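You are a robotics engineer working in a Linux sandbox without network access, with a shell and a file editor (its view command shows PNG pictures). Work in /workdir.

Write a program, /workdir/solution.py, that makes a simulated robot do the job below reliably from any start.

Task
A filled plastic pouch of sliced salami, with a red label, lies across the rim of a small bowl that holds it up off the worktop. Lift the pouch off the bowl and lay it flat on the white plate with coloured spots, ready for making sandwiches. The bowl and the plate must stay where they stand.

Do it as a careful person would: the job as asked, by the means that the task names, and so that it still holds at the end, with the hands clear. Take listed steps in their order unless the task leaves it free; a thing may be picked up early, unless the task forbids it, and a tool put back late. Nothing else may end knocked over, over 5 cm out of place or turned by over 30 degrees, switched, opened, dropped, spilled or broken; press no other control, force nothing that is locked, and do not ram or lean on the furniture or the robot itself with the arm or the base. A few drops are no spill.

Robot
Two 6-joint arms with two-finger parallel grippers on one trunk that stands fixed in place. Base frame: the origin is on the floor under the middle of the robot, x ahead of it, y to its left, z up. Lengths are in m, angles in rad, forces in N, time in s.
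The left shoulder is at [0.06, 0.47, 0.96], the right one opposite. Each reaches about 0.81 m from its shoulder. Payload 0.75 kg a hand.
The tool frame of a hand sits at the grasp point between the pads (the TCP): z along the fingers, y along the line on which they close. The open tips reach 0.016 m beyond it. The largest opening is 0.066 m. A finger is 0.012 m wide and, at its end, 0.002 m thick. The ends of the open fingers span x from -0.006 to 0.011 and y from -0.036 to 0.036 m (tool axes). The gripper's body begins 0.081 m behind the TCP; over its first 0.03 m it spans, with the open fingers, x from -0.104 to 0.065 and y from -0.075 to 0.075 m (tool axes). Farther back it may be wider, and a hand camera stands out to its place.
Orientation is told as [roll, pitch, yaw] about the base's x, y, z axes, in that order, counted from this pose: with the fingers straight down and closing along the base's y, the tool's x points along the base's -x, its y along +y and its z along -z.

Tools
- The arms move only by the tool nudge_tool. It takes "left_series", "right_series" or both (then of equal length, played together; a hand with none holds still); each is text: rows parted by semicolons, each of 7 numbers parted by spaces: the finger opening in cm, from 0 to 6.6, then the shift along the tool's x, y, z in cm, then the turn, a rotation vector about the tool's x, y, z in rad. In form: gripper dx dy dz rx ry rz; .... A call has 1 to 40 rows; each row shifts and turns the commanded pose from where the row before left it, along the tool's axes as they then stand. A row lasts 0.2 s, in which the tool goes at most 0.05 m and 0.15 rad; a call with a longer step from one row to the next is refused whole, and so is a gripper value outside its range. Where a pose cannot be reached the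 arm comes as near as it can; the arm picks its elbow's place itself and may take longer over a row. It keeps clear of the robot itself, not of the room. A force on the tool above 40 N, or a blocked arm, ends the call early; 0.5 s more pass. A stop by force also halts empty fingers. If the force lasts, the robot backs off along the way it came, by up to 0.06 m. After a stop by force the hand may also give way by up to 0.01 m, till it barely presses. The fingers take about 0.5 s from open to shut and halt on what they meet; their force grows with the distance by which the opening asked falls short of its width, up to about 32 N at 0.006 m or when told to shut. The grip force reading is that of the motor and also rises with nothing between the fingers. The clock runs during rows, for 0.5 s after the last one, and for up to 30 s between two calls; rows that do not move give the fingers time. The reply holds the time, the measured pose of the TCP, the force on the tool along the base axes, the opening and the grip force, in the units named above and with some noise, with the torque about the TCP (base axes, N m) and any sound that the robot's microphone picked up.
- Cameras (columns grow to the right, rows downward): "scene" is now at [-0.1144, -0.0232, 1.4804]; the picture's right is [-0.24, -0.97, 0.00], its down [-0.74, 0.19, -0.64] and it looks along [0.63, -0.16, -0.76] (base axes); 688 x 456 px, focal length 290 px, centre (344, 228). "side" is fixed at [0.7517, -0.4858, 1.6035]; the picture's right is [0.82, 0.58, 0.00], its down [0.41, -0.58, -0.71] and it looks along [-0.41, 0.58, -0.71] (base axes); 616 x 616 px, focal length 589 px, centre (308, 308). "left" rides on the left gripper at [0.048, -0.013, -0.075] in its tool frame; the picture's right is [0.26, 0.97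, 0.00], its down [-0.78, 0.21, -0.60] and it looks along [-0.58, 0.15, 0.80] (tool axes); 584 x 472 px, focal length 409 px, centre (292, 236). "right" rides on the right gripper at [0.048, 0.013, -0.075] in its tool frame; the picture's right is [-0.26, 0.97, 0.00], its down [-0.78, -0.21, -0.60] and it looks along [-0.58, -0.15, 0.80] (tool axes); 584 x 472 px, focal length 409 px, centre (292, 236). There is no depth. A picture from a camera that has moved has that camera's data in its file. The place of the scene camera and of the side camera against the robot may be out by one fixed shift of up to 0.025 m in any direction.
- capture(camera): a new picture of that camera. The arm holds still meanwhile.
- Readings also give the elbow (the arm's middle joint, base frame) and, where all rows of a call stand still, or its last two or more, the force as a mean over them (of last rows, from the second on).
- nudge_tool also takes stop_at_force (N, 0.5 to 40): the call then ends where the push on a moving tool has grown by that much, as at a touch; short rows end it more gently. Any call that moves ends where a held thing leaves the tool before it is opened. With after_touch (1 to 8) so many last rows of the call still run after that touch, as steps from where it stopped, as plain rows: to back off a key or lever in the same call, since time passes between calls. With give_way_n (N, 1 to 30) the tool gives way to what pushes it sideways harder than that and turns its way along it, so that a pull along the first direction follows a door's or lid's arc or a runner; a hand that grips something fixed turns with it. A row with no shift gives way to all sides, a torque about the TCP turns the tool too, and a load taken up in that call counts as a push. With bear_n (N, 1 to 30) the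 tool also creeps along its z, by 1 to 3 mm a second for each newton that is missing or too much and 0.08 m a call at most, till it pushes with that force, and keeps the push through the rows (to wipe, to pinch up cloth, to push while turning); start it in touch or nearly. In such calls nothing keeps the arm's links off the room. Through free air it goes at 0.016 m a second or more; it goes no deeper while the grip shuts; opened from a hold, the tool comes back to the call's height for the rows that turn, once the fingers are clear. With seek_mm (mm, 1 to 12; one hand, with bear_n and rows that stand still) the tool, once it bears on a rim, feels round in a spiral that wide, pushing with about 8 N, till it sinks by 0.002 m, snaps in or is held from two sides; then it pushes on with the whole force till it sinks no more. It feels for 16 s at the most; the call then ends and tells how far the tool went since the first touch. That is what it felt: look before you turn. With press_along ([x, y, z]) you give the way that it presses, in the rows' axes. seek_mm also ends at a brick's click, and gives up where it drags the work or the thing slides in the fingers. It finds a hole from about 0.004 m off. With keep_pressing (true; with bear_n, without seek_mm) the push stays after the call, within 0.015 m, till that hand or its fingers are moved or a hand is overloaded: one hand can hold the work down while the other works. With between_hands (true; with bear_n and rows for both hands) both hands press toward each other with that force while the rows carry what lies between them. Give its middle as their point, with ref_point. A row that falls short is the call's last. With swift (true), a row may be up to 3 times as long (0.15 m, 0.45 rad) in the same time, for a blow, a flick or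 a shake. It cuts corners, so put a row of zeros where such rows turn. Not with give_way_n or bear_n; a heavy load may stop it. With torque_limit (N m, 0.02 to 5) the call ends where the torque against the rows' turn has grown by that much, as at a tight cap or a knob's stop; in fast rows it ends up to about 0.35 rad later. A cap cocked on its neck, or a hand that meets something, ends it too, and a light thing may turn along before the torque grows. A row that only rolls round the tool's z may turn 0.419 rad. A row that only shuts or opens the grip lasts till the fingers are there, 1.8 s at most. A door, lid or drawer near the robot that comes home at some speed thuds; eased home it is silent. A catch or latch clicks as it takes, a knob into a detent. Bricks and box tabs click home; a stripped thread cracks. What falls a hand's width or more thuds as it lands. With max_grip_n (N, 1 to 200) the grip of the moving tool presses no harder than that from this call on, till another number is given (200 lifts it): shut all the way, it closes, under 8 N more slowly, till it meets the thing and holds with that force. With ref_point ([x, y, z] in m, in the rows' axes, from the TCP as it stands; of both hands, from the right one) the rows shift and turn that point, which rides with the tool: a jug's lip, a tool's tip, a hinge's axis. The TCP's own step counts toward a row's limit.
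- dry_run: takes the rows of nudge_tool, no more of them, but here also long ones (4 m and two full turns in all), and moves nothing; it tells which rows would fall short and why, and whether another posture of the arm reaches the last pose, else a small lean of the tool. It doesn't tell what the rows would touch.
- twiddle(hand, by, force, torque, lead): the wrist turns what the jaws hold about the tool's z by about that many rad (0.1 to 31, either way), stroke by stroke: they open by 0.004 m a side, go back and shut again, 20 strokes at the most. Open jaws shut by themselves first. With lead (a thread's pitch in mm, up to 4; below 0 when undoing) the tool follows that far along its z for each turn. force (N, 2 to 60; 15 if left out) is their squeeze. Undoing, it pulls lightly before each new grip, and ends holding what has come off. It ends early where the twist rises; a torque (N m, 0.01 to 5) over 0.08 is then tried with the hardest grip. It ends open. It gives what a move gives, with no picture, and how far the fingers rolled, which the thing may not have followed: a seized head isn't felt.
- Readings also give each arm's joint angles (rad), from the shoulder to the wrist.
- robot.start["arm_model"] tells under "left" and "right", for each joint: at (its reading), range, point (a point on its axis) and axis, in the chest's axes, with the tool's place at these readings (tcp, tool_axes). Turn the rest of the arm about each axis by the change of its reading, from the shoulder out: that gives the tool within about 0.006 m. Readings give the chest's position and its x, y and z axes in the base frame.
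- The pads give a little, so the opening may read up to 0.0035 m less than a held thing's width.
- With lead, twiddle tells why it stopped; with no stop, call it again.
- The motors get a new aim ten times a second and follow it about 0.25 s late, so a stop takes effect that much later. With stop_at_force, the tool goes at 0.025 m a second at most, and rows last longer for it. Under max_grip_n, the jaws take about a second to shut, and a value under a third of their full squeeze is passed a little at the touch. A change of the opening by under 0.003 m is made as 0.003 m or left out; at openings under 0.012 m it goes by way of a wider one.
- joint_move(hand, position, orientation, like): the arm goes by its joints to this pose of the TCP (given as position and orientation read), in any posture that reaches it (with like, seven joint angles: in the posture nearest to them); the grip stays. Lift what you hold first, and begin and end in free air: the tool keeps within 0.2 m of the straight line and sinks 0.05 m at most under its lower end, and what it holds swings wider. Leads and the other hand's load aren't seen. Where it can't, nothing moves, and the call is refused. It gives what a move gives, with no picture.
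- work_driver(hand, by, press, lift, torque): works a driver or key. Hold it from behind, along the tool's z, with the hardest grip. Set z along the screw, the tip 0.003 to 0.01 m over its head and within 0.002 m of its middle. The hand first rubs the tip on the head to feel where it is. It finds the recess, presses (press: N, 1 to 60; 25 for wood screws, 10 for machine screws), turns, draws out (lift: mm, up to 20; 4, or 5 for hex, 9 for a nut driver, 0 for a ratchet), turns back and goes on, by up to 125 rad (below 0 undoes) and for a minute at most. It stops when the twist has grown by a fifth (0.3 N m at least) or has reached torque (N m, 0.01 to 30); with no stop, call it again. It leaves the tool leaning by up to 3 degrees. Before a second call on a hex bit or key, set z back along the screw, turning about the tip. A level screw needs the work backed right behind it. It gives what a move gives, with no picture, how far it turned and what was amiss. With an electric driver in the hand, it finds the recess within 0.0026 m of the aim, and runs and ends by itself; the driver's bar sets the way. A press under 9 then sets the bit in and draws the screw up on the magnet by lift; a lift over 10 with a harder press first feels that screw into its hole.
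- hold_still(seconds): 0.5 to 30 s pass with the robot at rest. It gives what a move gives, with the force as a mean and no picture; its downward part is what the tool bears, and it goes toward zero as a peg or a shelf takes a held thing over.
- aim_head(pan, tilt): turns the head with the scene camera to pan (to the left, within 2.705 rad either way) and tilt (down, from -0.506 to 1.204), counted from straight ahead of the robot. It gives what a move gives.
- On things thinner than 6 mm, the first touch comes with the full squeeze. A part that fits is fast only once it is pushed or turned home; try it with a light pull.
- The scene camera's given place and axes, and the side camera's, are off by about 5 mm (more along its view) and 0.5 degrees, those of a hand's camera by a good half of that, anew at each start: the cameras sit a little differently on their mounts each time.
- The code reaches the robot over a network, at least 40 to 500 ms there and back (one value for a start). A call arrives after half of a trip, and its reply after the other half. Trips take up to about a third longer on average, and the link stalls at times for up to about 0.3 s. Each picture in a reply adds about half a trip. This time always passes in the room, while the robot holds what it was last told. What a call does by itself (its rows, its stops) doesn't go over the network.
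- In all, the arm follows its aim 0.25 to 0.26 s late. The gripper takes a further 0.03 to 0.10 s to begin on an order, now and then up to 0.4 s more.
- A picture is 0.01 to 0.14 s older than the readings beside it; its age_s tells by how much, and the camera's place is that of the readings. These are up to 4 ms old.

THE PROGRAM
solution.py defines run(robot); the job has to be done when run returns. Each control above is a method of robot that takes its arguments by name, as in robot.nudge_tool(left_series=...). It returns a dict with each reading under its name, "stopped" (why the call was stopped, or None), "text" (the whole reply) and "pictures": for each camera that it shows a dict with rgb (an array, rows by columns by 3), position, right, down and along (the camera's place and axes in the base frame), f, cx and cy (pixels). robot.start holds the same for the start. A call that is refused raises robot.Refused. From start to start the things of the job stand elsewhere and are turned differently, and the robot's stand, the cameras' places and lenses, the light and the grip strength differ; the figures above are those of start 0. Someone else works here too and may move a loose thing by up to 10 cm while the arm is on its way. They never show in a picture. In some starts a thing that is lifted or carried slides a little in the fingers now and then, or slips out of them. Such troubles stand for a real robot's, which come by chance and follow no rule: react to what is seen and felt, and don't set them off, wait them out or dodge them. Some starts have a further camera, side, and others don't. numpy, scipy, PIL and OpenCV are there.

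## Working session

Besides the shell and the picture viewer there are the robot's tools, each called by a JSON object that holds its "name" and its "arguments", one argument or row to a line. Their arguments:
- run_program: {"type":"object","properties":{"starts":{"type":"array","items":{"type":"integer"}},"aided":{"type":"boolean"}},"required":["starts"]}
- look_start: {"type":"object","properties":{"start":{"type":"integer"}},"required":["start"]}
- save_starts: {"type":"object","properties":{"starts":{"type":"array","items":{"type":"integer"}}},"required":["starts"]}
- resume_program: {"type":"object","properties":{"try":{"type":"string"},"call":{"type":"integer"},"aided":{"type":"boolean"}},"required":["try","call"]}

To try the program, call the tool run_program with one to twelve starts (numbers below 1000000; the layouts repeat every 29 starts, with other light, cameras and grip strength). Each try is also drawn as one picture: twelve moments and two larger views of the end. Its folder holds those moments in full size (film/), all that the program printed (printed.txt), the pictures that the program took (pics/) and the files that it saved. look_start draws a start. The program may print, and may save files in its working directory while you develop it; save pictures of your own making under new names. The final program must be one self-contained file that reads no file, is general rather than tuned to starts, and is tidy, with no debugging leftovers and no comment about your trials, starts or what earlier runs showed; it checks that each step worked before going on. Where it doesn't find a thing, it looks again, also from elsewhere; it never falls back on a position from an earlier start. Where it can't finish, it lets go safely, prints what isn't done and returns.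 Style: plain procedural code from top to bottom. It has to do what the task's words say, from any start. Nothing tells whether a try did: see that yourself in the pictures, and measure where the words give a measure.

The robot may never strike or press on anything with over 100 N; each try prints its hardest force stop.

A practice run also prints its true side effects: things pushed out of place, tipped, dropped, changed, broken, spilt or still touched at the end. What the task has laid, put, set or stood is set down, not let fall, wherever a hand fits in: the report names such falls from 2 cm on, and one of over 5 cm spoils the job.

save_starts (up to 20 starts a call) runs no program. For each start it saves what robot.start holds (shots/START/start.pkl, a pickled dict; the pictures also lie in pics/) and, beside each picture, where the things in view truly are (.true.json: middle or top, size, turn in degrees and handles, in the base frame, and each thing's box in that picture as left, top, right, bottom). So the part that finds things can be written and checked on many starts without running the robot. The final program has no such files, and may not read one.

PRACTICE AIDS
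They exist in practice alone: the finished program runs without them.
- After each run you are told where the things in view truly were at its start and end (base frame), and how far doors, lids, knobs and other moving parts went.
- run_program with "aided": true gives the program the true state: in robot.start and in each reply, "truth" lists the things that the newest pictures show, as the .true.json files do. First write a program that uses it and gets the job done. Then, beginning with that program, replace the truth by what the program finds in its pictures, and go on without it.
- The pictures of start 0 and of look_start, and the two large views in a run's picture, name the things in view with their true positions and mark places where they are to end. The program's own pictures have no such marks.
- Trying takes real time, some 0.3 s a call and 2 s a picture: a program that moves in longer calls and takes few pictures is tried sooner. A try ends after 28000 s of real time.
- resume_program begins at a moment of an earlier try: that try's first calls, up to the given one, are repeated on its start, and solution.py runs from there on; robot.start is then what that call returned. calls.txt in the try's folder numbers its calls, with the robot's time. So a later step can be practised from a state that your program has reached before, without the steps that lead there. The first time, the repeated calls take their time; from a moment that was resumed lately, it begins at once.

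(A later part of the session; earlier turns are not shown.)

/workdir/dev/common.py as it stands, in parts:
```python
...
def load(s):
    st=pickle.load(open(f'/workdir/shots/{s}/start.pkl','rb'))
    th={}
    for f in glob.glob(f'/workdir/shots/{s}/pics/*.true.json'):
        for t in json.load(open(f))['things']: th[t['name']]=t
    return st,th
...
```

View /workdir/view/m.png

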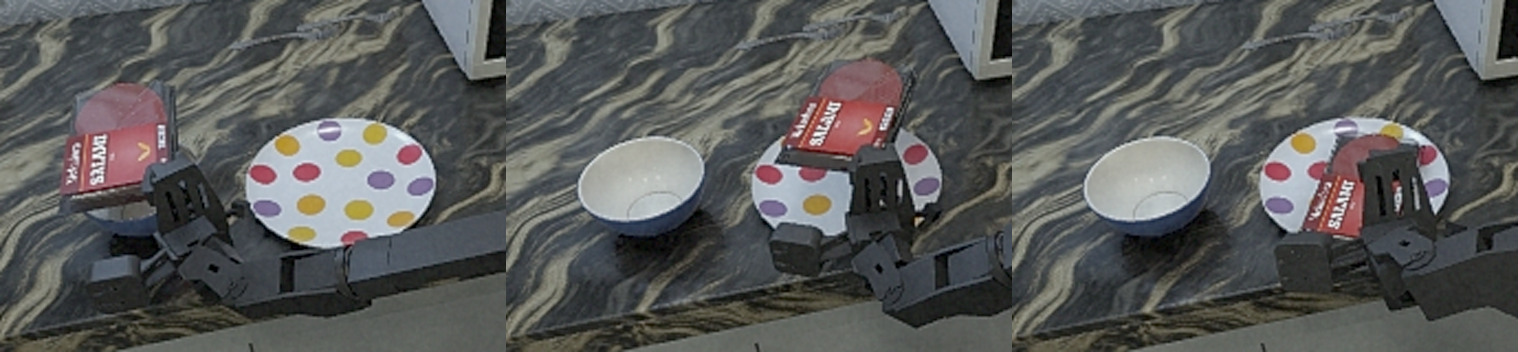

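```bash
cd /workdir/dev; cat see.py; echo ------------; cat act.py; echo -----------; cat tail.py; echo ------; cat mont.py; ls ../runs
```

```text
import cv2
import numpy as np
from scipy.optimize import least_squares
from scipy.spatial.transform import Rotation

UP = np.array([0.0, 0.0, 1.0])
POUCH_HALF = np.array([0.1075, 0.0625, 0.009])
LABEL_MIDDLE = np.array([-0.046, 0.0, 0.009])
PLATE_RADIUS = 0.124


def turn(vector):
    return Rotation.from_rotvec(vector).as_matrix()


def grid(half_x, half_y, step):
    nx, ny = round(half_x / step), round(half_y / step)
    return np.meshgrid(np.arange(-nx, nx + 1) * step, np.arange(-ny, ny + 1) * step)


def sample(picture, image, origin, axes, x, y):
    """The image's values at points (x, y) of a plane, and which of these points are in view."""
    camera = np.array([picture["right"], picture["down"], picture["along"]])
    a, b, c = camera @ axes[:, 0], camera @ axes[:, 1], camera @ (origin - picture["position"])
    depth = np.maximum(a[2] * x + b[2] * y + c[2], 1e-3)
    u = picture["f"] * (a[0] * x + b[0] * y + c[0]) / depth + picture["cx"] - 0.5
    v = picture["f"] * (a[1] * x + b[1] * y + c[1]) / depth + picture["cy"] - 0.5
    seen = (u > 0) & (v > 0) & (u < image.shape[1] - 1) & (v < image.shape[0] - 1)
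    u, v = np.clip(u, -1, 2000).astype(np.float32), np.clip(v, -1, 2000).astype(np.float32)
    return cv2.remap(image, u, v, cv2.INTER_LINEAR, borderMode=cv2.BORDER_REPLICATE), seen


def red_and_light(picture):
    rgb = picture["rgb"].astype(np.float32)
    red, green = rgb[..., 0], rgb[..., 1]
    return np.dstack([(red - green) / (red + green + 60), green / 255])


def pouch_layers(x, y):
    """The pouch from above at (x, y) from its middle: label, light print, dark bands and salami."""
    x, y = x * 1000, y * 1000

    def box(x0, x1, y0, y1):
        return np.clip(np.minimum(x - x0, x1 - x) + 0.5, 0, 1) * np.clip(np.minimum(y - y0, y1 - y) + 0.5, 0, 1)

    label = box(-96, 4, -55.7, 55.7)
    along = (np.abs(x + 46) - 8.2) * 0.78 + (y + 30) * 0.63
    across = (y + 30) * 0.78 - (np.abs(x + 46) - 8.2) * 0.63
    leaves = np.clip(3.6 * (1 - (along / 10.5) ** 2) - np.abs(across) + 0.5, 0, 1)
    light = (0.45 * box(-80, -11, 39.5, 48) + 0.15 * box(-80, -30, 48, 51.5) + 0.6 * box(-96, 4, 33.3, 35.7)
             + 0.7 * box(-88.5, -3, 11.5, 26.5) + 0.4 * box(-52, -40, 2.8, 6.8) + 0.55 * leaves
             + 0.4 * box(-78.7, -66, -52.3, -46.5) + 0.8 * box(-46.5, -4, -53.2, -45.8))
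    dark = box(-96, 4, 35.7, 55.7) + box(-96, 4, -55.7, -43)
    salami = np.clip(52 - np.hypot(np.maximum(x - 42, 0), y), 0, 1) * np.clip(x - 3.5, 0, 1)
    return np.dstack([label, light, dark, salami]).astype(np.float32)


def band_pass(values, fine, broad):
    smooth = cv2.GaussianBlur(values, (0, 0), fine)
    return smooth - cv2.GaussianBlur(smooth, (0, 0), broad)


def match_pouch(picture, middle, axes, spread, rises, spins, step):
    """Rough poses of the pouch within spread of a guess, the best match first."""
    red = cv2.GaussianBlur(red_and_light(picture)[..., 0], (0, 0), 0.8)
    model = pouch_layers(*grid(0.132, 0.084, 0.001)) @ np.float32([1, -1, -0.1, 0.5])
    model = cv2.resize(model, grid(0.132, 0.084, step)[0].shape[::-1], interpolation=cv2.INTER_AREA)
    model = band_pass(model, 1, 0.012 / step)
    x, y = grid(0.132 + spread, 0.084 + spread, step)
    found = []
    for spin in spins:
        spun = axes @ turn(spin * UP)
        for rise in rises:
            flat, seen = sample(picture, red, middle + spun[:, 2] * (rise + POUCH_HALF[2]), spun, x, y)
            flat = band_pass(flat, 1, 0.012 / step) * seen
            energy = cv2.matchTemplate(flat ** 2 + np.float32(0.01 ** 2), np.ones_like(model), cv2.TM_CCORR)
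            scores = cv2.matchTemplate(flat, model, cv2.TM_CCORR) / np.sqrt(energy * (model ** 2).sum())
            row, column = np.unravel_index(scores.argmax(), scores.shape)
            shift = [(column - scores.shape[1] // 2) * step, (row - scores.shape[0] // 2) * step, rise]
            found.append((scores[row, column], middle + spun @ shift, spun))
    return sorted(found, key=lambda item: -item[0])


def fit_pouch(picture, middle, axes, lean):
    """Refine a pouch pose on the label's print; lean is how far it may tilt from the guess."""
    image = red_and_light(picture)
    x, y = grid(0.066, 0.07, 0.001)
    layers = pouch_layers(x + LABEL_MIDDLE[0], y)
    centre, normal = middle + axes @ LABEL_MIDDLE, axes[:, 2]
    pixel = 1000 * np.linalg.norm(centre - picture["position"]) / picture["f"]
    probes = np.diag([0.0005, 0.0005, 0.0005, 0.01, 0.01, 0.01])
    for blur in (5.0, 3.0, 2.0):
        def band(values):
            return band_pass(values, blur, 2 * blur + 2)[::2, ::2]

        def view(change):
            values, seen = sample(picture, image, centre + axes @ change[:3], axes @ turn(change[3:]), x, y)
            values[..., 1] *= inside
            return band(values).reshape(-1, 2), seen[::2, ::2].ravel()

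        inside = np.clip(cv2.GaussianBlur(layers[..., 0], (0, 0), 2) * 2 - 1, 0, 1)
        soft = cv2.GaussianBlur(layers, (0, 0), 0.7 * pixel)
        bases = [band(soft).reshape(-1, 4), band(soft[..., :3] * inside[..., None]).reshape(-1, 3)]
        for _ in range(10):
            values, seen = view(np.zeros(6))
            if seen.mean() < 0.3:
                return 0.0, middle, axes
            slopes = np.stack([view(probe)[0] - view(-probe)[0] for probe in probes], -1) / 2
            rows, errors, quality = [], [], []
            for k, basis in enumerate(bases):
                weight = seen.astype(float)
                for _ in range(3):
                    solve = np.linalg.pinv(basis * weight[:, None])
                    error = values[:, k] - basis @ (solve @ (values[:, k] * weight))
                    size = values[seen, k].std() + 1e-6
                    weight = seen / np.sqrt(1 + (error / (0.5 * size)) ** 2)
                slope = slopes[:, k] - basis @ (solve @ (slopes[:, k] * weight[:, None]))
                rows.append(slope * weight[:, None] / size)
                errors.append(error * weight / size)
                quality.append(1 - error[seen].var() / size ** 2)
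            tilt = axes.T @ np.cross(normal, axes[:, 2])
            rows += [probes[3:5] * 3 / lean]
            errors += [tilt[:2] * 3 / lean]
            change = -np.linalg.lstsq(np.vstack(rows), np.concatenate(errors), rcond=None)[0]
            change = probes @ change * min(1.0, 3 * blur / (np.abs(change).max() + 1e-9))
            centre, axes = centre + axes @ change[:3], axes @ turn(change[3:])
            if np.abs(change / probes.diagonal()).max() < 0.1 * blur:
                break
    return float(np.mean(quality)), centre - axes @ LABEL_MIDDLE, axes


def best_fit(picture, guesses, lean):
    return max((fit_pouch(picture, middle, axes, lean) for _, middle, axes in guesses), key=lambda fit: fit[0])


def match_plate(picture, middle, spread):
    """The rough middle of the bright disc with yellow spots that lies level with a guess."""
    step = 0.004
    x, y = grid(spread + 0.15, spread + 0.15, step)
    rgb, seen = sample(picture, picture["rgb"].astype(np.float32), middle, np.eye(3), x, y)
    light = np.sqrt(rgb.max(2) / 255) * seen
    yellow = (np.minimum(rgb[..., 0], 1.5 * rgb[..., 1]) > 1.8 * rgb[..., 2] + 25) & seen
    radius = np.hypot(*grid(0.15, 0.15, step))

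    def mean(image, inner, outer):
        ring = ((radius >= inner) & (radius < outer)).astype(np.float32)
        return cv2.matchTemplate(image.astype(np.float32), ring / ring.sum(), cv2.TM_CCORR)

    contrast = mean(light, PLATE_RADIUS - 0.02, PLATE_RADIUS) - mean(light, PLATE_RADIUS + 0.004, 0.15)
    scores = contrast * np.minimum(mean(yellow, 0, PLATE_RADIUS) / 0.03, 1)
    row, column = np.unravel_index(scores.argmax(), scores.shape)
    shift = [(column - scores.shape[1] // 2) * step, (row - scores.shape[0] // 2) * step, 0]
    return scores[row, column], middle + shift


def fit_plate(picture, middle):
    """Fit a circle to the plate's rim, level with a guess: share of the rim seen, middle and radius."""
    light = picture["rgb"].max(2).astype(np.float32) / 255
    angles = np.linspace(0, 2 * np.pi, 120, endpoint=False)
    rays = np.column_stack([np.cos(angles), np.sin(angles)])
    radius = PLATE_RADIUS
    for window in (0.025, 0.012):
        radii = radius + np.arange(-window, window, 0.0005)
        profile, seen = sample(picture, light, middle, np.eye(3), np.outer(rays[:, 0], radii), np.outer(rays[:, 1], radii))
        drop = (profile[:, :-10] - profile[:, 10:]) * seen.all(1)[:, None]
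        points = rays * radii[drop.argmax(1) + 5, None]
        clear = drop.max(1) > 0.4 * np.percentile(drop.max(1), 75) + 0.02
        circle = least_squares(lambda c: (np.linalg.norm(points - c[:2], axis=1) - c[2]) * clear,
                               [0, 0, radius], loss="cauchy", f_scale=0.0015)
        middle, radius = middle + [*circle.x[:2], 0], circle.x[2]
    return np.mean(clear & (np.abs(circle.fun) < 0.003)), middle, radius
------------


def pose_of(reading, hand="right"):
    axes = Rotation.from_euler("xyz", reading[hand + "_orientation"]).as_matrix() @ FINGERS_DOWN
    return np.array(reading[hand + "_position"]), axes


def way(heading):
    return np.array([np.cos(heading), np.sin(heading), 0.0])


def heading_of(vector):
    return np.arctan2(vector[1], vector[0])


def hand_axes(heading, pitch, roll=0.0):
    """Fingers along heading and pitched down; without roll, one finger lies above the other."""
    level = np.array([[0.0, 0.0, 1.0], [-1.0, 0.0, 0.0], [0.0, -1.0, 0.0]])
    return turn(heading * UP) @ turn([0, pitch, 0]) @ level @ turn(roll * UP)


def send(job, position, axes, opening, stride, hand="right", least_rows=1):
    """One straight move by the difference between the pose read and the pose wanted; False if it was cut short."""
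    here, facing = pose_of(job["reading"], hand)
    twist = Rotation.from_matrix(facing.T @ axes).as_rotvec()
    count = int(np.clip(np.ceil(max(np.linalg.norm(position - here) / stride, np.linalg.norm(twist) / (4 * stride))), least_rows, 40))
    first = job["reading"][hand + "_gripper_width"] if opening > 0 else 0.0
    rows = []
    for k in range(count):
        shift = (facing @ turn(twist * k / count)).T @ (position - here) / count
        width = np.clip(first + (opening - first) * (k + 1) / count, 0, OPEN)
        rows.append(" ".join(f"{value:.4f}" for value in (100 * width, *(100 * shift), *(twist / count))))
    job["reading"] = job["robot"].nudge_tool(**{hand + "_series": "; ".join(rows)})
    return not job["reading"]["stopped"] and "out of reach" not in job["reading"]["text"]


def move(job, position, axes, opening, tolerance=0.012, stride=0.025, hand="right"):
    """Go to a pose, and make up for the joints' friction until the reading is within tolerance."""
    for _ in range(6):
        if not send(job, position, axes, opening, stride, hand):
            return False
        miss = np.linalg.norm(pose_of(job["reading"], hand)[0] - position)
        if miss < tolerance:
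            break
    return miss < tolerance + 0.006


def set_jaws(job, opening):
    send(job, *pose_of(job["reading"]), opening, 0.025, least_rows=5)


def picture_from(job, camera):
    return job["robot"].capture(camera=camera)["pictures"][camera]


def look_with_hand(job, middle, axes, heading, distance, spread, roll=-1.35):
    facing = hand_axes(heading, 0.12, roll)
    sight = facing @ (-HAND_CAMERA / np.linalg.norm(HAND_CAMERA))
    position = middle + axes @ LABEL_MIDDLE - distance * sight - facing @ HAND_CAMERA
    move(job, position, facing, OPEN, 0.008)
    picture = picture_from(job, "right")
    guesses = match_pouch(picture, middle, axes, 2 * spread, np.linspace(-spread, spread, 9), [-0.1, 0, 0.1], 0.003)
    return best_fit(picture, guesses[:3], 0.15)


def run(robot):
    job = {"robot": robot, "reading": robot.start}
    move(job, np.array([0.20, -0.10, 1.03]), hand_axes(0.26, 0.15), OPEN)
    picture = picture_from(job, "scene")
    m = match_pouch(picture, np.array([.5, 0, .94]), np.eye(3), .4, [-.04, .02], np.radians(np.arange(0, 360, 12)), .005)
    m = match_pouch(picture, m[0][1], m[0][2], .08, np.arange(-.06, .061, .015), [-.1, 0, .1], .003)
    q, seen, axes = best_fit(picture, m[:2], .02)
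    level = turn(heading_of(axes[:, 0]) * UP)
    _, plate = match_plate(picture, np.array([.5, 0, seen[2] - .058]), .5)
    share, plate, radius = fit_plate(picture, plate)
    print("scene", q, seen, plate, share, radius)
    heading = heading_of(level[:, 0]) + np.radians(24)
    middle, axes = seen, level
    for distance, spread, roll in ((0.26, 0.045, -1.35), (0.20, 0.015, -1.35), (0.20, 0.015, -0.7)):
        q, middle, axes = look_with_hand(job, middle, axes, heading, distance, spread, roll)
        here = pose_of(job["reading"])[0]
        skew = axes @ level.T
        pouch = here + skew.T @ (middle - here)
        print("hand", round(q, 2), (pouch - seen) * 1000, np.degrees(Rotation.from_matrix(skew).as_rotvec()))
        if roll < -1:
            keep = pouch, skew
    pouch, skew = keep
    grip = pouch + level @ [-0.091, -0.038, 0.008]
    facing = skew @ hand_axes(heading, 0.06)
    move(job, grip - 0.07 * way(heading) + 0.06 * UP, facing, OPEN)
    move(job, grip - 0.065 * way(heading), facing, OPEN, 0.004, 0.015)
    move(job, grip - 0.03 * way(heading), facing, OPEN, 0.004, 0.01)
    move(job, grip, facing, OPEN, 0.002, 0.01)
    picture_from(job, "right"); picture_from(job, "side")
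    set_jaws(job, 0.03)
    set_jaws(job, 0.0)
    picture_from(job, "right"); picture_from(job, "side")
    move(job, grip + 0.045 * UP, facing, 0.0, 0.01, 0.015)
    picture_from(job, "right"); picture_from(job, "side"); picture_from(job, "scene")
    held = level @ [0.091, 0.038, 0]
    ph = PLACE_HEADING
    spin = turn((ph - heading) * UP)
    target = plate + (pouch - seen) - spin @ held
    rim = pouch[2] - 0.058
    target[2] = grip[2] + 0.045
    move(job, target, skew @ hand_axes(ph, 0.06), 0.0, 0.005, 0.02)
    picture_from(job, "right"); picture_from(job, "side"); picture_from(job, "scene")
    target[2] = rim + 0.009 + 0.22 * np.sin(0.2)
    move(job, target, skew @ hand_axes(ph, 0.2), 0.0, 0.003, 0.01)
    picture_from(job, "right"); picture_from(job, "side")
    tilt = hand_axes(ph, 0.45)
    tip = target + 0.016 * way(ph); tip[2] = rim + 0.004
    low = tip - tilt @ [0, 0.035, 0.016]
    move(job, low, skew @ tilt, OPEN, 0.003, 0.005)
    picture_from(job, "right"); picture_from(job, "side")
    for back in (0.02, 0.04, 0.06):
        move(job, low - back * way(ph), skew @ tilt, OPEN, 0.004, 0.005)
        picture_from(job, "right")
    picture_from(job, "side")
    move(job, low - 0.07 * way(ph) + 0.07 * UP, skew @ tilt, OPEN)
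    picture_from(job, "right"); picture_from(job, "scene")


PLACE_HEADING = 0.0
FINGERS_DOWN = np.diag([-1.0, 1.0, -1.0])
HAND_CAMERA = np.array([0.048, 0.013, -0.075])
OPEN = 0.066
-----------


_run = run
def run(robot):
    import pickle, traceback, sys
    np.set_printoptions(precision=3, suppress=True, linewidth=200)
    log = [("start", robot.start)]
    lines = []
    class Proxy:
        start = robot.start
        Refused = robot.Refused
        def __getattr__(self, name):
            def call(**k):
                r = getattr(robot, name)(**k)
                f = sys._getframe(1); names = []
                while f and f.f_code.co_filename == run_file and len(names) < 6:
                    names.append(f"{f.f_code.co_name}:{f.f_lineno}"); f = f.f_back
                n = len(log); log.append((f"{n}", dict(r, call=name, args=k)))
                s = f"{n} {name[:5]} {k.get('camera','')} " + "<".join(x for x in names if x.split(':')[0] not in ('send', 'move', 'picture_from', 'run') or x.startswith('run'))[:60]
                if "right_position" in r:
                    p, R = pose_of(r)
                    s += f" t{r['time']} {p} h{np.degrees(heading_of(R[:,2])):.0f} p{np.degrees(-np.arcsin(R[2,2])):.1f} w{r['right_gripper_width']*1000:.1f} Fz{r['right_wrist_force'][2]} {r['stopped'] or ''}"
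                    s += " ".join(l for l in r['text'].split('\n') if any(w in l for w in ('reach', 'sound', 'thud', 'heard', 'slip')))
                if name == "dry_run": s += r['text']
                if name == "capture":
                    for t in r.get("truth", []):
                        if t["name"] == "sliced meat pack": s += f" TRUE {t['centre']} y{t['yaw']} t{t['tilt']} {t['foot_top_z']}"
                lines.append(s)
                return r
            return call
    run_file = _run.__code__.co_filename
    try:
        _run(Proxy())
    finally:
        pickle.dump(log, open("log.pkl", "wb")); open("log.txt", "w").write("\n".join(lines) + "\n")
------
import pickle,sys,numpy as np,cv2
run=sys.argv[1]; tags=sys.argv[2].split(','); cols=int(sys.argv[3]) if len(sys.argv)>3 else 3
sc=float(sys.argv[4]) if len(sys.argv)>4 else .75
L=pickle.load(open(run+'/log.pkl','rb'))
ims=[]
for t in tags:
    for tt,r in L:
        if tt==t and r['pictures']:
            cam,p=list(r['pictures'].items())[0]
            im=p['rgb'][:,:,::-1]
            if cam in('right','left') and abs(p['right'][2])>.6: im=np.rot90(im,-1 if p['right'][2]<0 else 1)
            im=(255*(im/255.)**.7).astype(np.uint8)
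            s=584/max(im.shape[:2])*sc
            im=cv2.resize(im,None,fx=s,fy=s,interpolation=cv2.INTER_AREA)
            cv2.putText(im,t,(5,18),0,.55,(0,255,255),1); ims.append(im)
H=max(i.shape[0] for i in ims); W=max(i.shape[1] for i in ims)
ims=[np.pad(i,((0,H-i.shape[0]),(0,W-i.shape[1]),(0,0))) for i in ims]
while len(ims)%cols: ims.append(ims[0]*0)
cv2.imwrite('/workdir/view/m.png',np.vstack([np.hstack(ims[i:i+cols]) for i in range(0,len(ims),cols)]))
002_start0
003_start0
004_start0
005_start1
005_start2
005_start3
005_start4
005_start5
005_start6
006_start0
007_start0
```

```bash
cd /workdir/dev; cat kin.py; echo -----; cat common.py; echo ----; cat t_held.py; cat ../runs/007*/log.txt | cut -c1-260
```

```text
import numpy as np
from scipy.spatial.transform import Rotation as Rot
from scipy.optimize import least_squares
def fk(m,q,chest=np.array([0,0,.96])):
    R=np.eye(3); t=np.zeros(3); pts=[]
    for i in range(7):
        a=np.array(m['axis'][i]); p=np.array(m['point'][i])
        pts.append(R@p+t+chest)
        if not a.any(): continue
        Ri=Rot.from_rotvec(a/np.linalg.norm(a)*(q[i]-m['at'][i])).as_matrix()
        t=t+R@(p-Ri@p); R=R@Ri
    return R@np.array(m['tcp'])+t+chest, R@np.array(m['tool_axes']).T, pts
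def ik(m,p,R,q0):
    idx=[0,1,3,4,5,6]
    def f(x):
        q=np.zeros(7); q[idx]=x
        P,Q,_=fk(m,q)
        return np.r_[P-p,0.2*Rot.from_matrix(Q@R.T).as_rotvec()]
    r=least_squares(f,np.array(q0)[idx])
    q=np.zeros(7); q[idx]=r.x
    return q,np.linalg.norm(r.fun)
def side(phi,theta,up):
    z=np.array([np.cos(phi)*np.cos(theta),np.sin(phi)*np.cos(theta),-np.sin(theta)])
    y=up*np.array([np.cos(phi)*np.sin(theta),np.sin(phi)*np.sin(theta),np.cos(theta)])
    return np.stack([np.cross(y,z),y,z],1)
-----
import pickle, json, glob, numpy as np, cv2
def proj(p,P):
    P=np.atleast_2d(np.array(P,float))-np.array(p['position'])
    z=P@np.array(p['along'])
    return np.stack([p['cx']+p['f']*(P@np.array(p['right']))/z,p['cy']+p['f']*(P@np.array(p['down']))/z],-1)
def load(s):
    st=pickle.load(open(f'/workdir/shots/{s}/start.pkl','rb'))
    th={}
    for f in glob.glob(f'/workdir/shots/{s}/pics/*.true.json'):
        for t in json.load(open(f))['things']: th[t['name']]=t
    return st,th
def gam(im,g=0.6):
    return (255*(im/255.)**g).astype(np.uint8)
----
from common import *; from see import *; import sys
np.set_printoptions(precision=1,suppress=True,linewidth=190)
for run in sys.argv[1:]:
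  L=pickle.load(open(run+'/log.pkl','rb')); ref=None
  for t,r in L[1:]:
    if r['call']=='capture' and r['args']['camera']=='scene':
        p=r['pictures']['scene']; T={x['name']:x for x in r['truth']}
        c=np.array(T['sliced meat pack']['centre']); pl=np.array(T['spotted plate']['centre'])+[0,0,.01]; yaw=np.radians(T['sliced meat pack']['yaw'])
        m=match_pouch(p,c+(0 if ref is None else ref),turn(yaw*UP),.07,np.linspace(-.045,.045,7) if ref is None else [-.015,0,.015],[-.2,-.1,0,.1,.2],.003)
        q,cc,R=best_fit(p,m[:2],.05)
        if ref is None: ref=cc-c
        sc,pm=match_plate(p,pl+ref+[.03,.03,0],.15); sh,pm,rad=fit_plate(p,pm)
        print(t,'%.2f %.2f'%(m[0][0],q),(cc-c-ref)*1000,np.degrees(Rotation.from_matrix(R@turn(-yaw*UP)).as_rotvec()),'t',T['sliced meat pack']['tilt'],'plate %.2f %.2f %.1f'%(sc,sh,rad*1000),(pm-pl-ref)*1000)
1 nudge  run:239<run:331 t5.1 [ 0.201 -0.1    1.025] h14 p8.5 w65.9 Fz-3.5 
2 captu scene run:240<run:331 TRUE [0.5, 0.13, 0.967] y0.0 t0 [0.958, 0.976]
3 nudge  look_with_hand:231<run:251<run:331 t9.9 [0.364 0.035 1.078] h25 p6.7 w65.9 Fz-1.1 
4 nudge  look_with_hand:231<run:251<run:331 t10.9 [0.37  0.036 1.071] h24 p7.1 w65.9 Fz-0.9 
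5 captu right look_with_hand:232<run:251<run:331 TRUE [0.5, 0.13, 0.967] y0.0 t0 [0.958, 0.976]
6 nudge  look_with_hand:231<run:251<run:331 t13.5 [0.38  0.083 1.048] h24 p7.0 w65.9 Fz0.0 
7 captu right look_with_hand:232<run:251<run:331 TRUE [0.5, 0.13, 0.967] y0.0 t0 [0.958, 0.976]
8 nudge  look_with_hand:231<run:251<run:331 t16.9 [0.386 0.063 1.006] h24 p7.7 w65.9 Fz-2.8 
9 nudge  look_with_hand:231<run:251<run:331 t18.0 [0.386 0.058 1.016] h24 p7.1 w65.9 Fz-4.6 
10 captu right look_with_hand:232<run:251<run:331 TRUE [0.5, 0.13, 0.967] y0.0 t0 [0.958, 0.976]
11 nudge  run:261<run:331 t21.2 [0.337 0.074 1.04 ] h26 p1.5 w65.9 Fz-3.9 
12 nudge  run:262<run:331 t23.0 [0.337 0.077 1.003] h27 p-0.3 w65.9 Fz4.9 
13 nudge  run:262<run:331 t24.2 [0.339 0.077 0.983] h26 p1.1 w65.9 Fz2.5 
14 nudge  run:263<run:331 t25.8 [0.372 0.088 0.973] h26 p2.0 w65.9 Fz2.8 
15 nudge  run:263<run:331 t27.0 [0.372 0.092 0.978] h27 p1.4 w65.9 Fz2.4 
16 nudge  run:264<run:331 t28.4 [0.398 0.103 0.984] h27 p1.2 w65.9 Fz2.9 
17 nudge  run:264<run:331 t29.4 [0.399 0.104 0.98 ] h26 p1.5 w65.9 Fz2.8 
18 captu right run:265<run:331 TRUE [0.5, 0.13, 0.967] y0.0 t0 [0.958, 0.976]
19 captu side run:265<run:331 TRUE [0.5, 0.13, 0.967] y0.0 t0 [0.958, 0.976]
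20 nudge  set_jaws:220<run:266<run:331 t32.2 [0.4   0.104 0.98 ] h26 p1.5 w30.1 Fz2.8 
21 nudge  set_jaws:220<run:267<run:331 t34.2 [0.4   0.104 0.98 ] h26 p1.4 w17.3 Fz4.0 
22 captu right run:268<run:331 TRUE [0.501, 0.13, 0.971] y0.0 t3 [0.955, 0.986]
23 captu side run:268<run:331 TRUE [0.501, 0.13, 0.971] y0.0 t3 [0.955, 0.986]
24 nudge  run:269<run:331 t36.8 [0.4   0.104 0.993] h26 p3.5 w17.3 Fz-10.4 
25 nudge  run:269<run:331 t38.2 [0.4   0.103 1.025] h26 p1.6 w17.3 Fz-10.3 
26 captu right run:270<run:331 TRUE [0.501, 0.13, 1.016] y0.0 t2 [1.002, 1.03]
27 captu side run:270<run:331 TRUE [0.501, 0.13, 1.017] y0.0 t2 [1.002, 1.031]
28 captu scene run:270<run:331 TRUE [0.501, 0.13, 1.017] y0.0 t2 [1.003, 1.031]
29 nudge  run:277<run:331 t42.7 [ 0.381 -0.104  1.035] h3 p0.7 w17.3 Fz-6.4 
30 nudge  run:277<run:331 t43.7 [ 0.383 -0.109  1.034] h2 p1.1 w17.3 Fz-1.1 
31 nudge  run:277<run:331 t44.8 [ 0.384 -0.109  1.03 ] h2 p1.0 w17.3 Fz1.8 
32 nudge  run:277<run:331 t45.9 [ 0.384 -0.108  1.025] h2 p1.2 w17.3 Fz1.6 
33 captu right run:278<run:331 TRUE [0.493, -0.13, 1.015] y-27.0 t3 [0.998, 1.031]
34 captu side run:278<run:331 TRUE [0.493, -0.13, 1.015] y-27.0 t3 [0.998, 1.031]
35 captu scene run:278<run:331 TRUE [0.493, -0.13, 1.015] y-27.0 t3 [0.998, 1.031]
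36 nudge  run:280<run:331 t49.5 [ 0.382 -0.102  0.971] h3 p8.9 w17.3 Fz3.9 
37 nudge  run:280<run:331 t50.5 [ 0.384 -0.105  0.966] h3 p9.3 w17.3 Fz3.5 
38 captu right run:281<run:331 TRUE [0.49, -0.126, 0.943] y-27.0 t11 [0.91, 0.976]
39 captu side run:281<run:331 TRUE [0.49, -0.126, 0.942] y-27.0 t11 [0.909, 0.975]
40 nudge  run:285<run:331 t54.9 [ 0.398 -0.108  0.95 ] h2 p23.6 w65.0 Fz-2.3 
41 nudge  run:285<run:331 t56.1 [ 0.399 -0.108  0.95 ] h2 p24.3 w65.3 Fz-5.9 
42 nudge  run:285<run:331 t57.4 [ 0.4   -0.107  0.952] h2 p24.0 w65.8 Fz-7.2 
43 nudge  run:285<run:331 t58.4 [ 0.4   -0.106  0.956] h2 p23.8 w65.8 Fz-10.0 
44 captu right run:286<run:331 TRUE [0.487, -0.128, 0.927] y-28.0 t10 [0.905, 0.948]
45 captu side run:286<run:331 TRUE [0.487, -0.128, 0.927] y-28.0 t10 [0.905, 0.948]
46 nudge  run:288<run:331 t61.2 [ 0.382 -0.103  0.963] h3 p23.3 w65.8 Fz-5.9 
47 nudge  run:288<run:331 t62.4 [ 0.379 -0.107  0.959] h2 p23.3 w65.8 Fz-5.1 
48 captu right run:289<run:331 TRUE [0.469, -0.128, 0.922] y-28.0 t10 [0.894, 0.95]
49 nudge  run:288<run:331 t64.5 [ 0.359 -0.106  0.955] h3 p23.4 w65.8 Fz-6.5 
50 captu right run:289<run:331 TRUE [0.464, -0.129, 0.917] y-28.0 t7 [0.894, 0.941]
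51 nudge  run:288<run:331 t66.6 [ 0.341 -0.106  0.957] h3 p23.6 w65.6 Fz-6.1 
52 captu right run:289<run:331 TRUE [0.463, -0.129, 0.917] y-27.0 t5 [0.898, 0.937]
53 captu side run:290<run:331 TRUE [0.463, -0.129, 0.917] y-27.0 t5 [0.898, 0.937]
54 nudge  run:291<run:331 t69.1 [ 0.328 -0.109  1.023] h3 p23.7 w65.6 Fz-8.3 
55 captu right run:292<run:331 TRUE [0.463, -0.127, 0.916] y-25.0 t1 [0.905, 0.928]
56 captu scene run:292<run:331 TRUE [0.463, -0.127, 0.916] y-25.0 t1 [0.905, 0.928]
```

```bash
cd /workdir/dev; python mont.py ../runs/007_start0 2,19,23,35,39,45,53,56,18 3 0.8; python - <<'E'
import json,glob
for s in range(20):
    th={}
    for f in glob.glob(f'/workdir/shots/{s}/pics/*.true.json'):
        for t in json.load(open(f))['things']: th[t['name']]=t
    p=th['sliced meat pack']['centre']; q=th['spotted plate']['centre']
    print(s,p[:2],q[:2],[ (k,v['centre'][:2]) for k,v in th.items() if k not in('sliced meat pack','spotted plate','cereal bowl') and abs(v['centre'][0]-q[0])<.25 and abs(v['centre'][1]-q[1])<.32])
E
```

```text
0 [0.5, 0.13] [0.495, -0.118] []
1 [0.5, 0.03] [0.508, -0.261] []
2 [0.4, 0.08] [0.505, -0.208] []
3 [0.45, 0.03] [0.408, -0.295] []
4 [0.45, 0.03] [0.435, -0.389] [('microwave door', [0.625, -0.652])]
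5 [0.45, 0.08] [0.522, -0.19] []
6 [0.45, 0.08] [0.424, -0.17] []
7 [0.45, 0.08] [0.401, -0.307] [('microwave door', [0.625, -0.602])]
8 [0.5, 0.08] [0.47, -0.307] []
9 [0.45, 0.03] [0.507, -0.213] []
10 [0.45, 0.08] [0.418, -0.23] []
11 [0.4, 0.13] [0.367, -0.146] []
12 [0.5, 0.08] [0.462, -0.321] []
13 [0.5, 0.13] [0.503, -0.147] []
14 [0.4, 0.13] [0.491, -0.167] []
15 [0.45, 0.08] [0.576, -0.228] []
16 [0.5, 0.13] [0.507, -0.122] []
17 [0.4, 0.08] [0.487, -0.237] []
18 [0.45, 0.13] [0.477, -0.129] []
19 [0.45, 0.08] [0.573, -0.201] []
```

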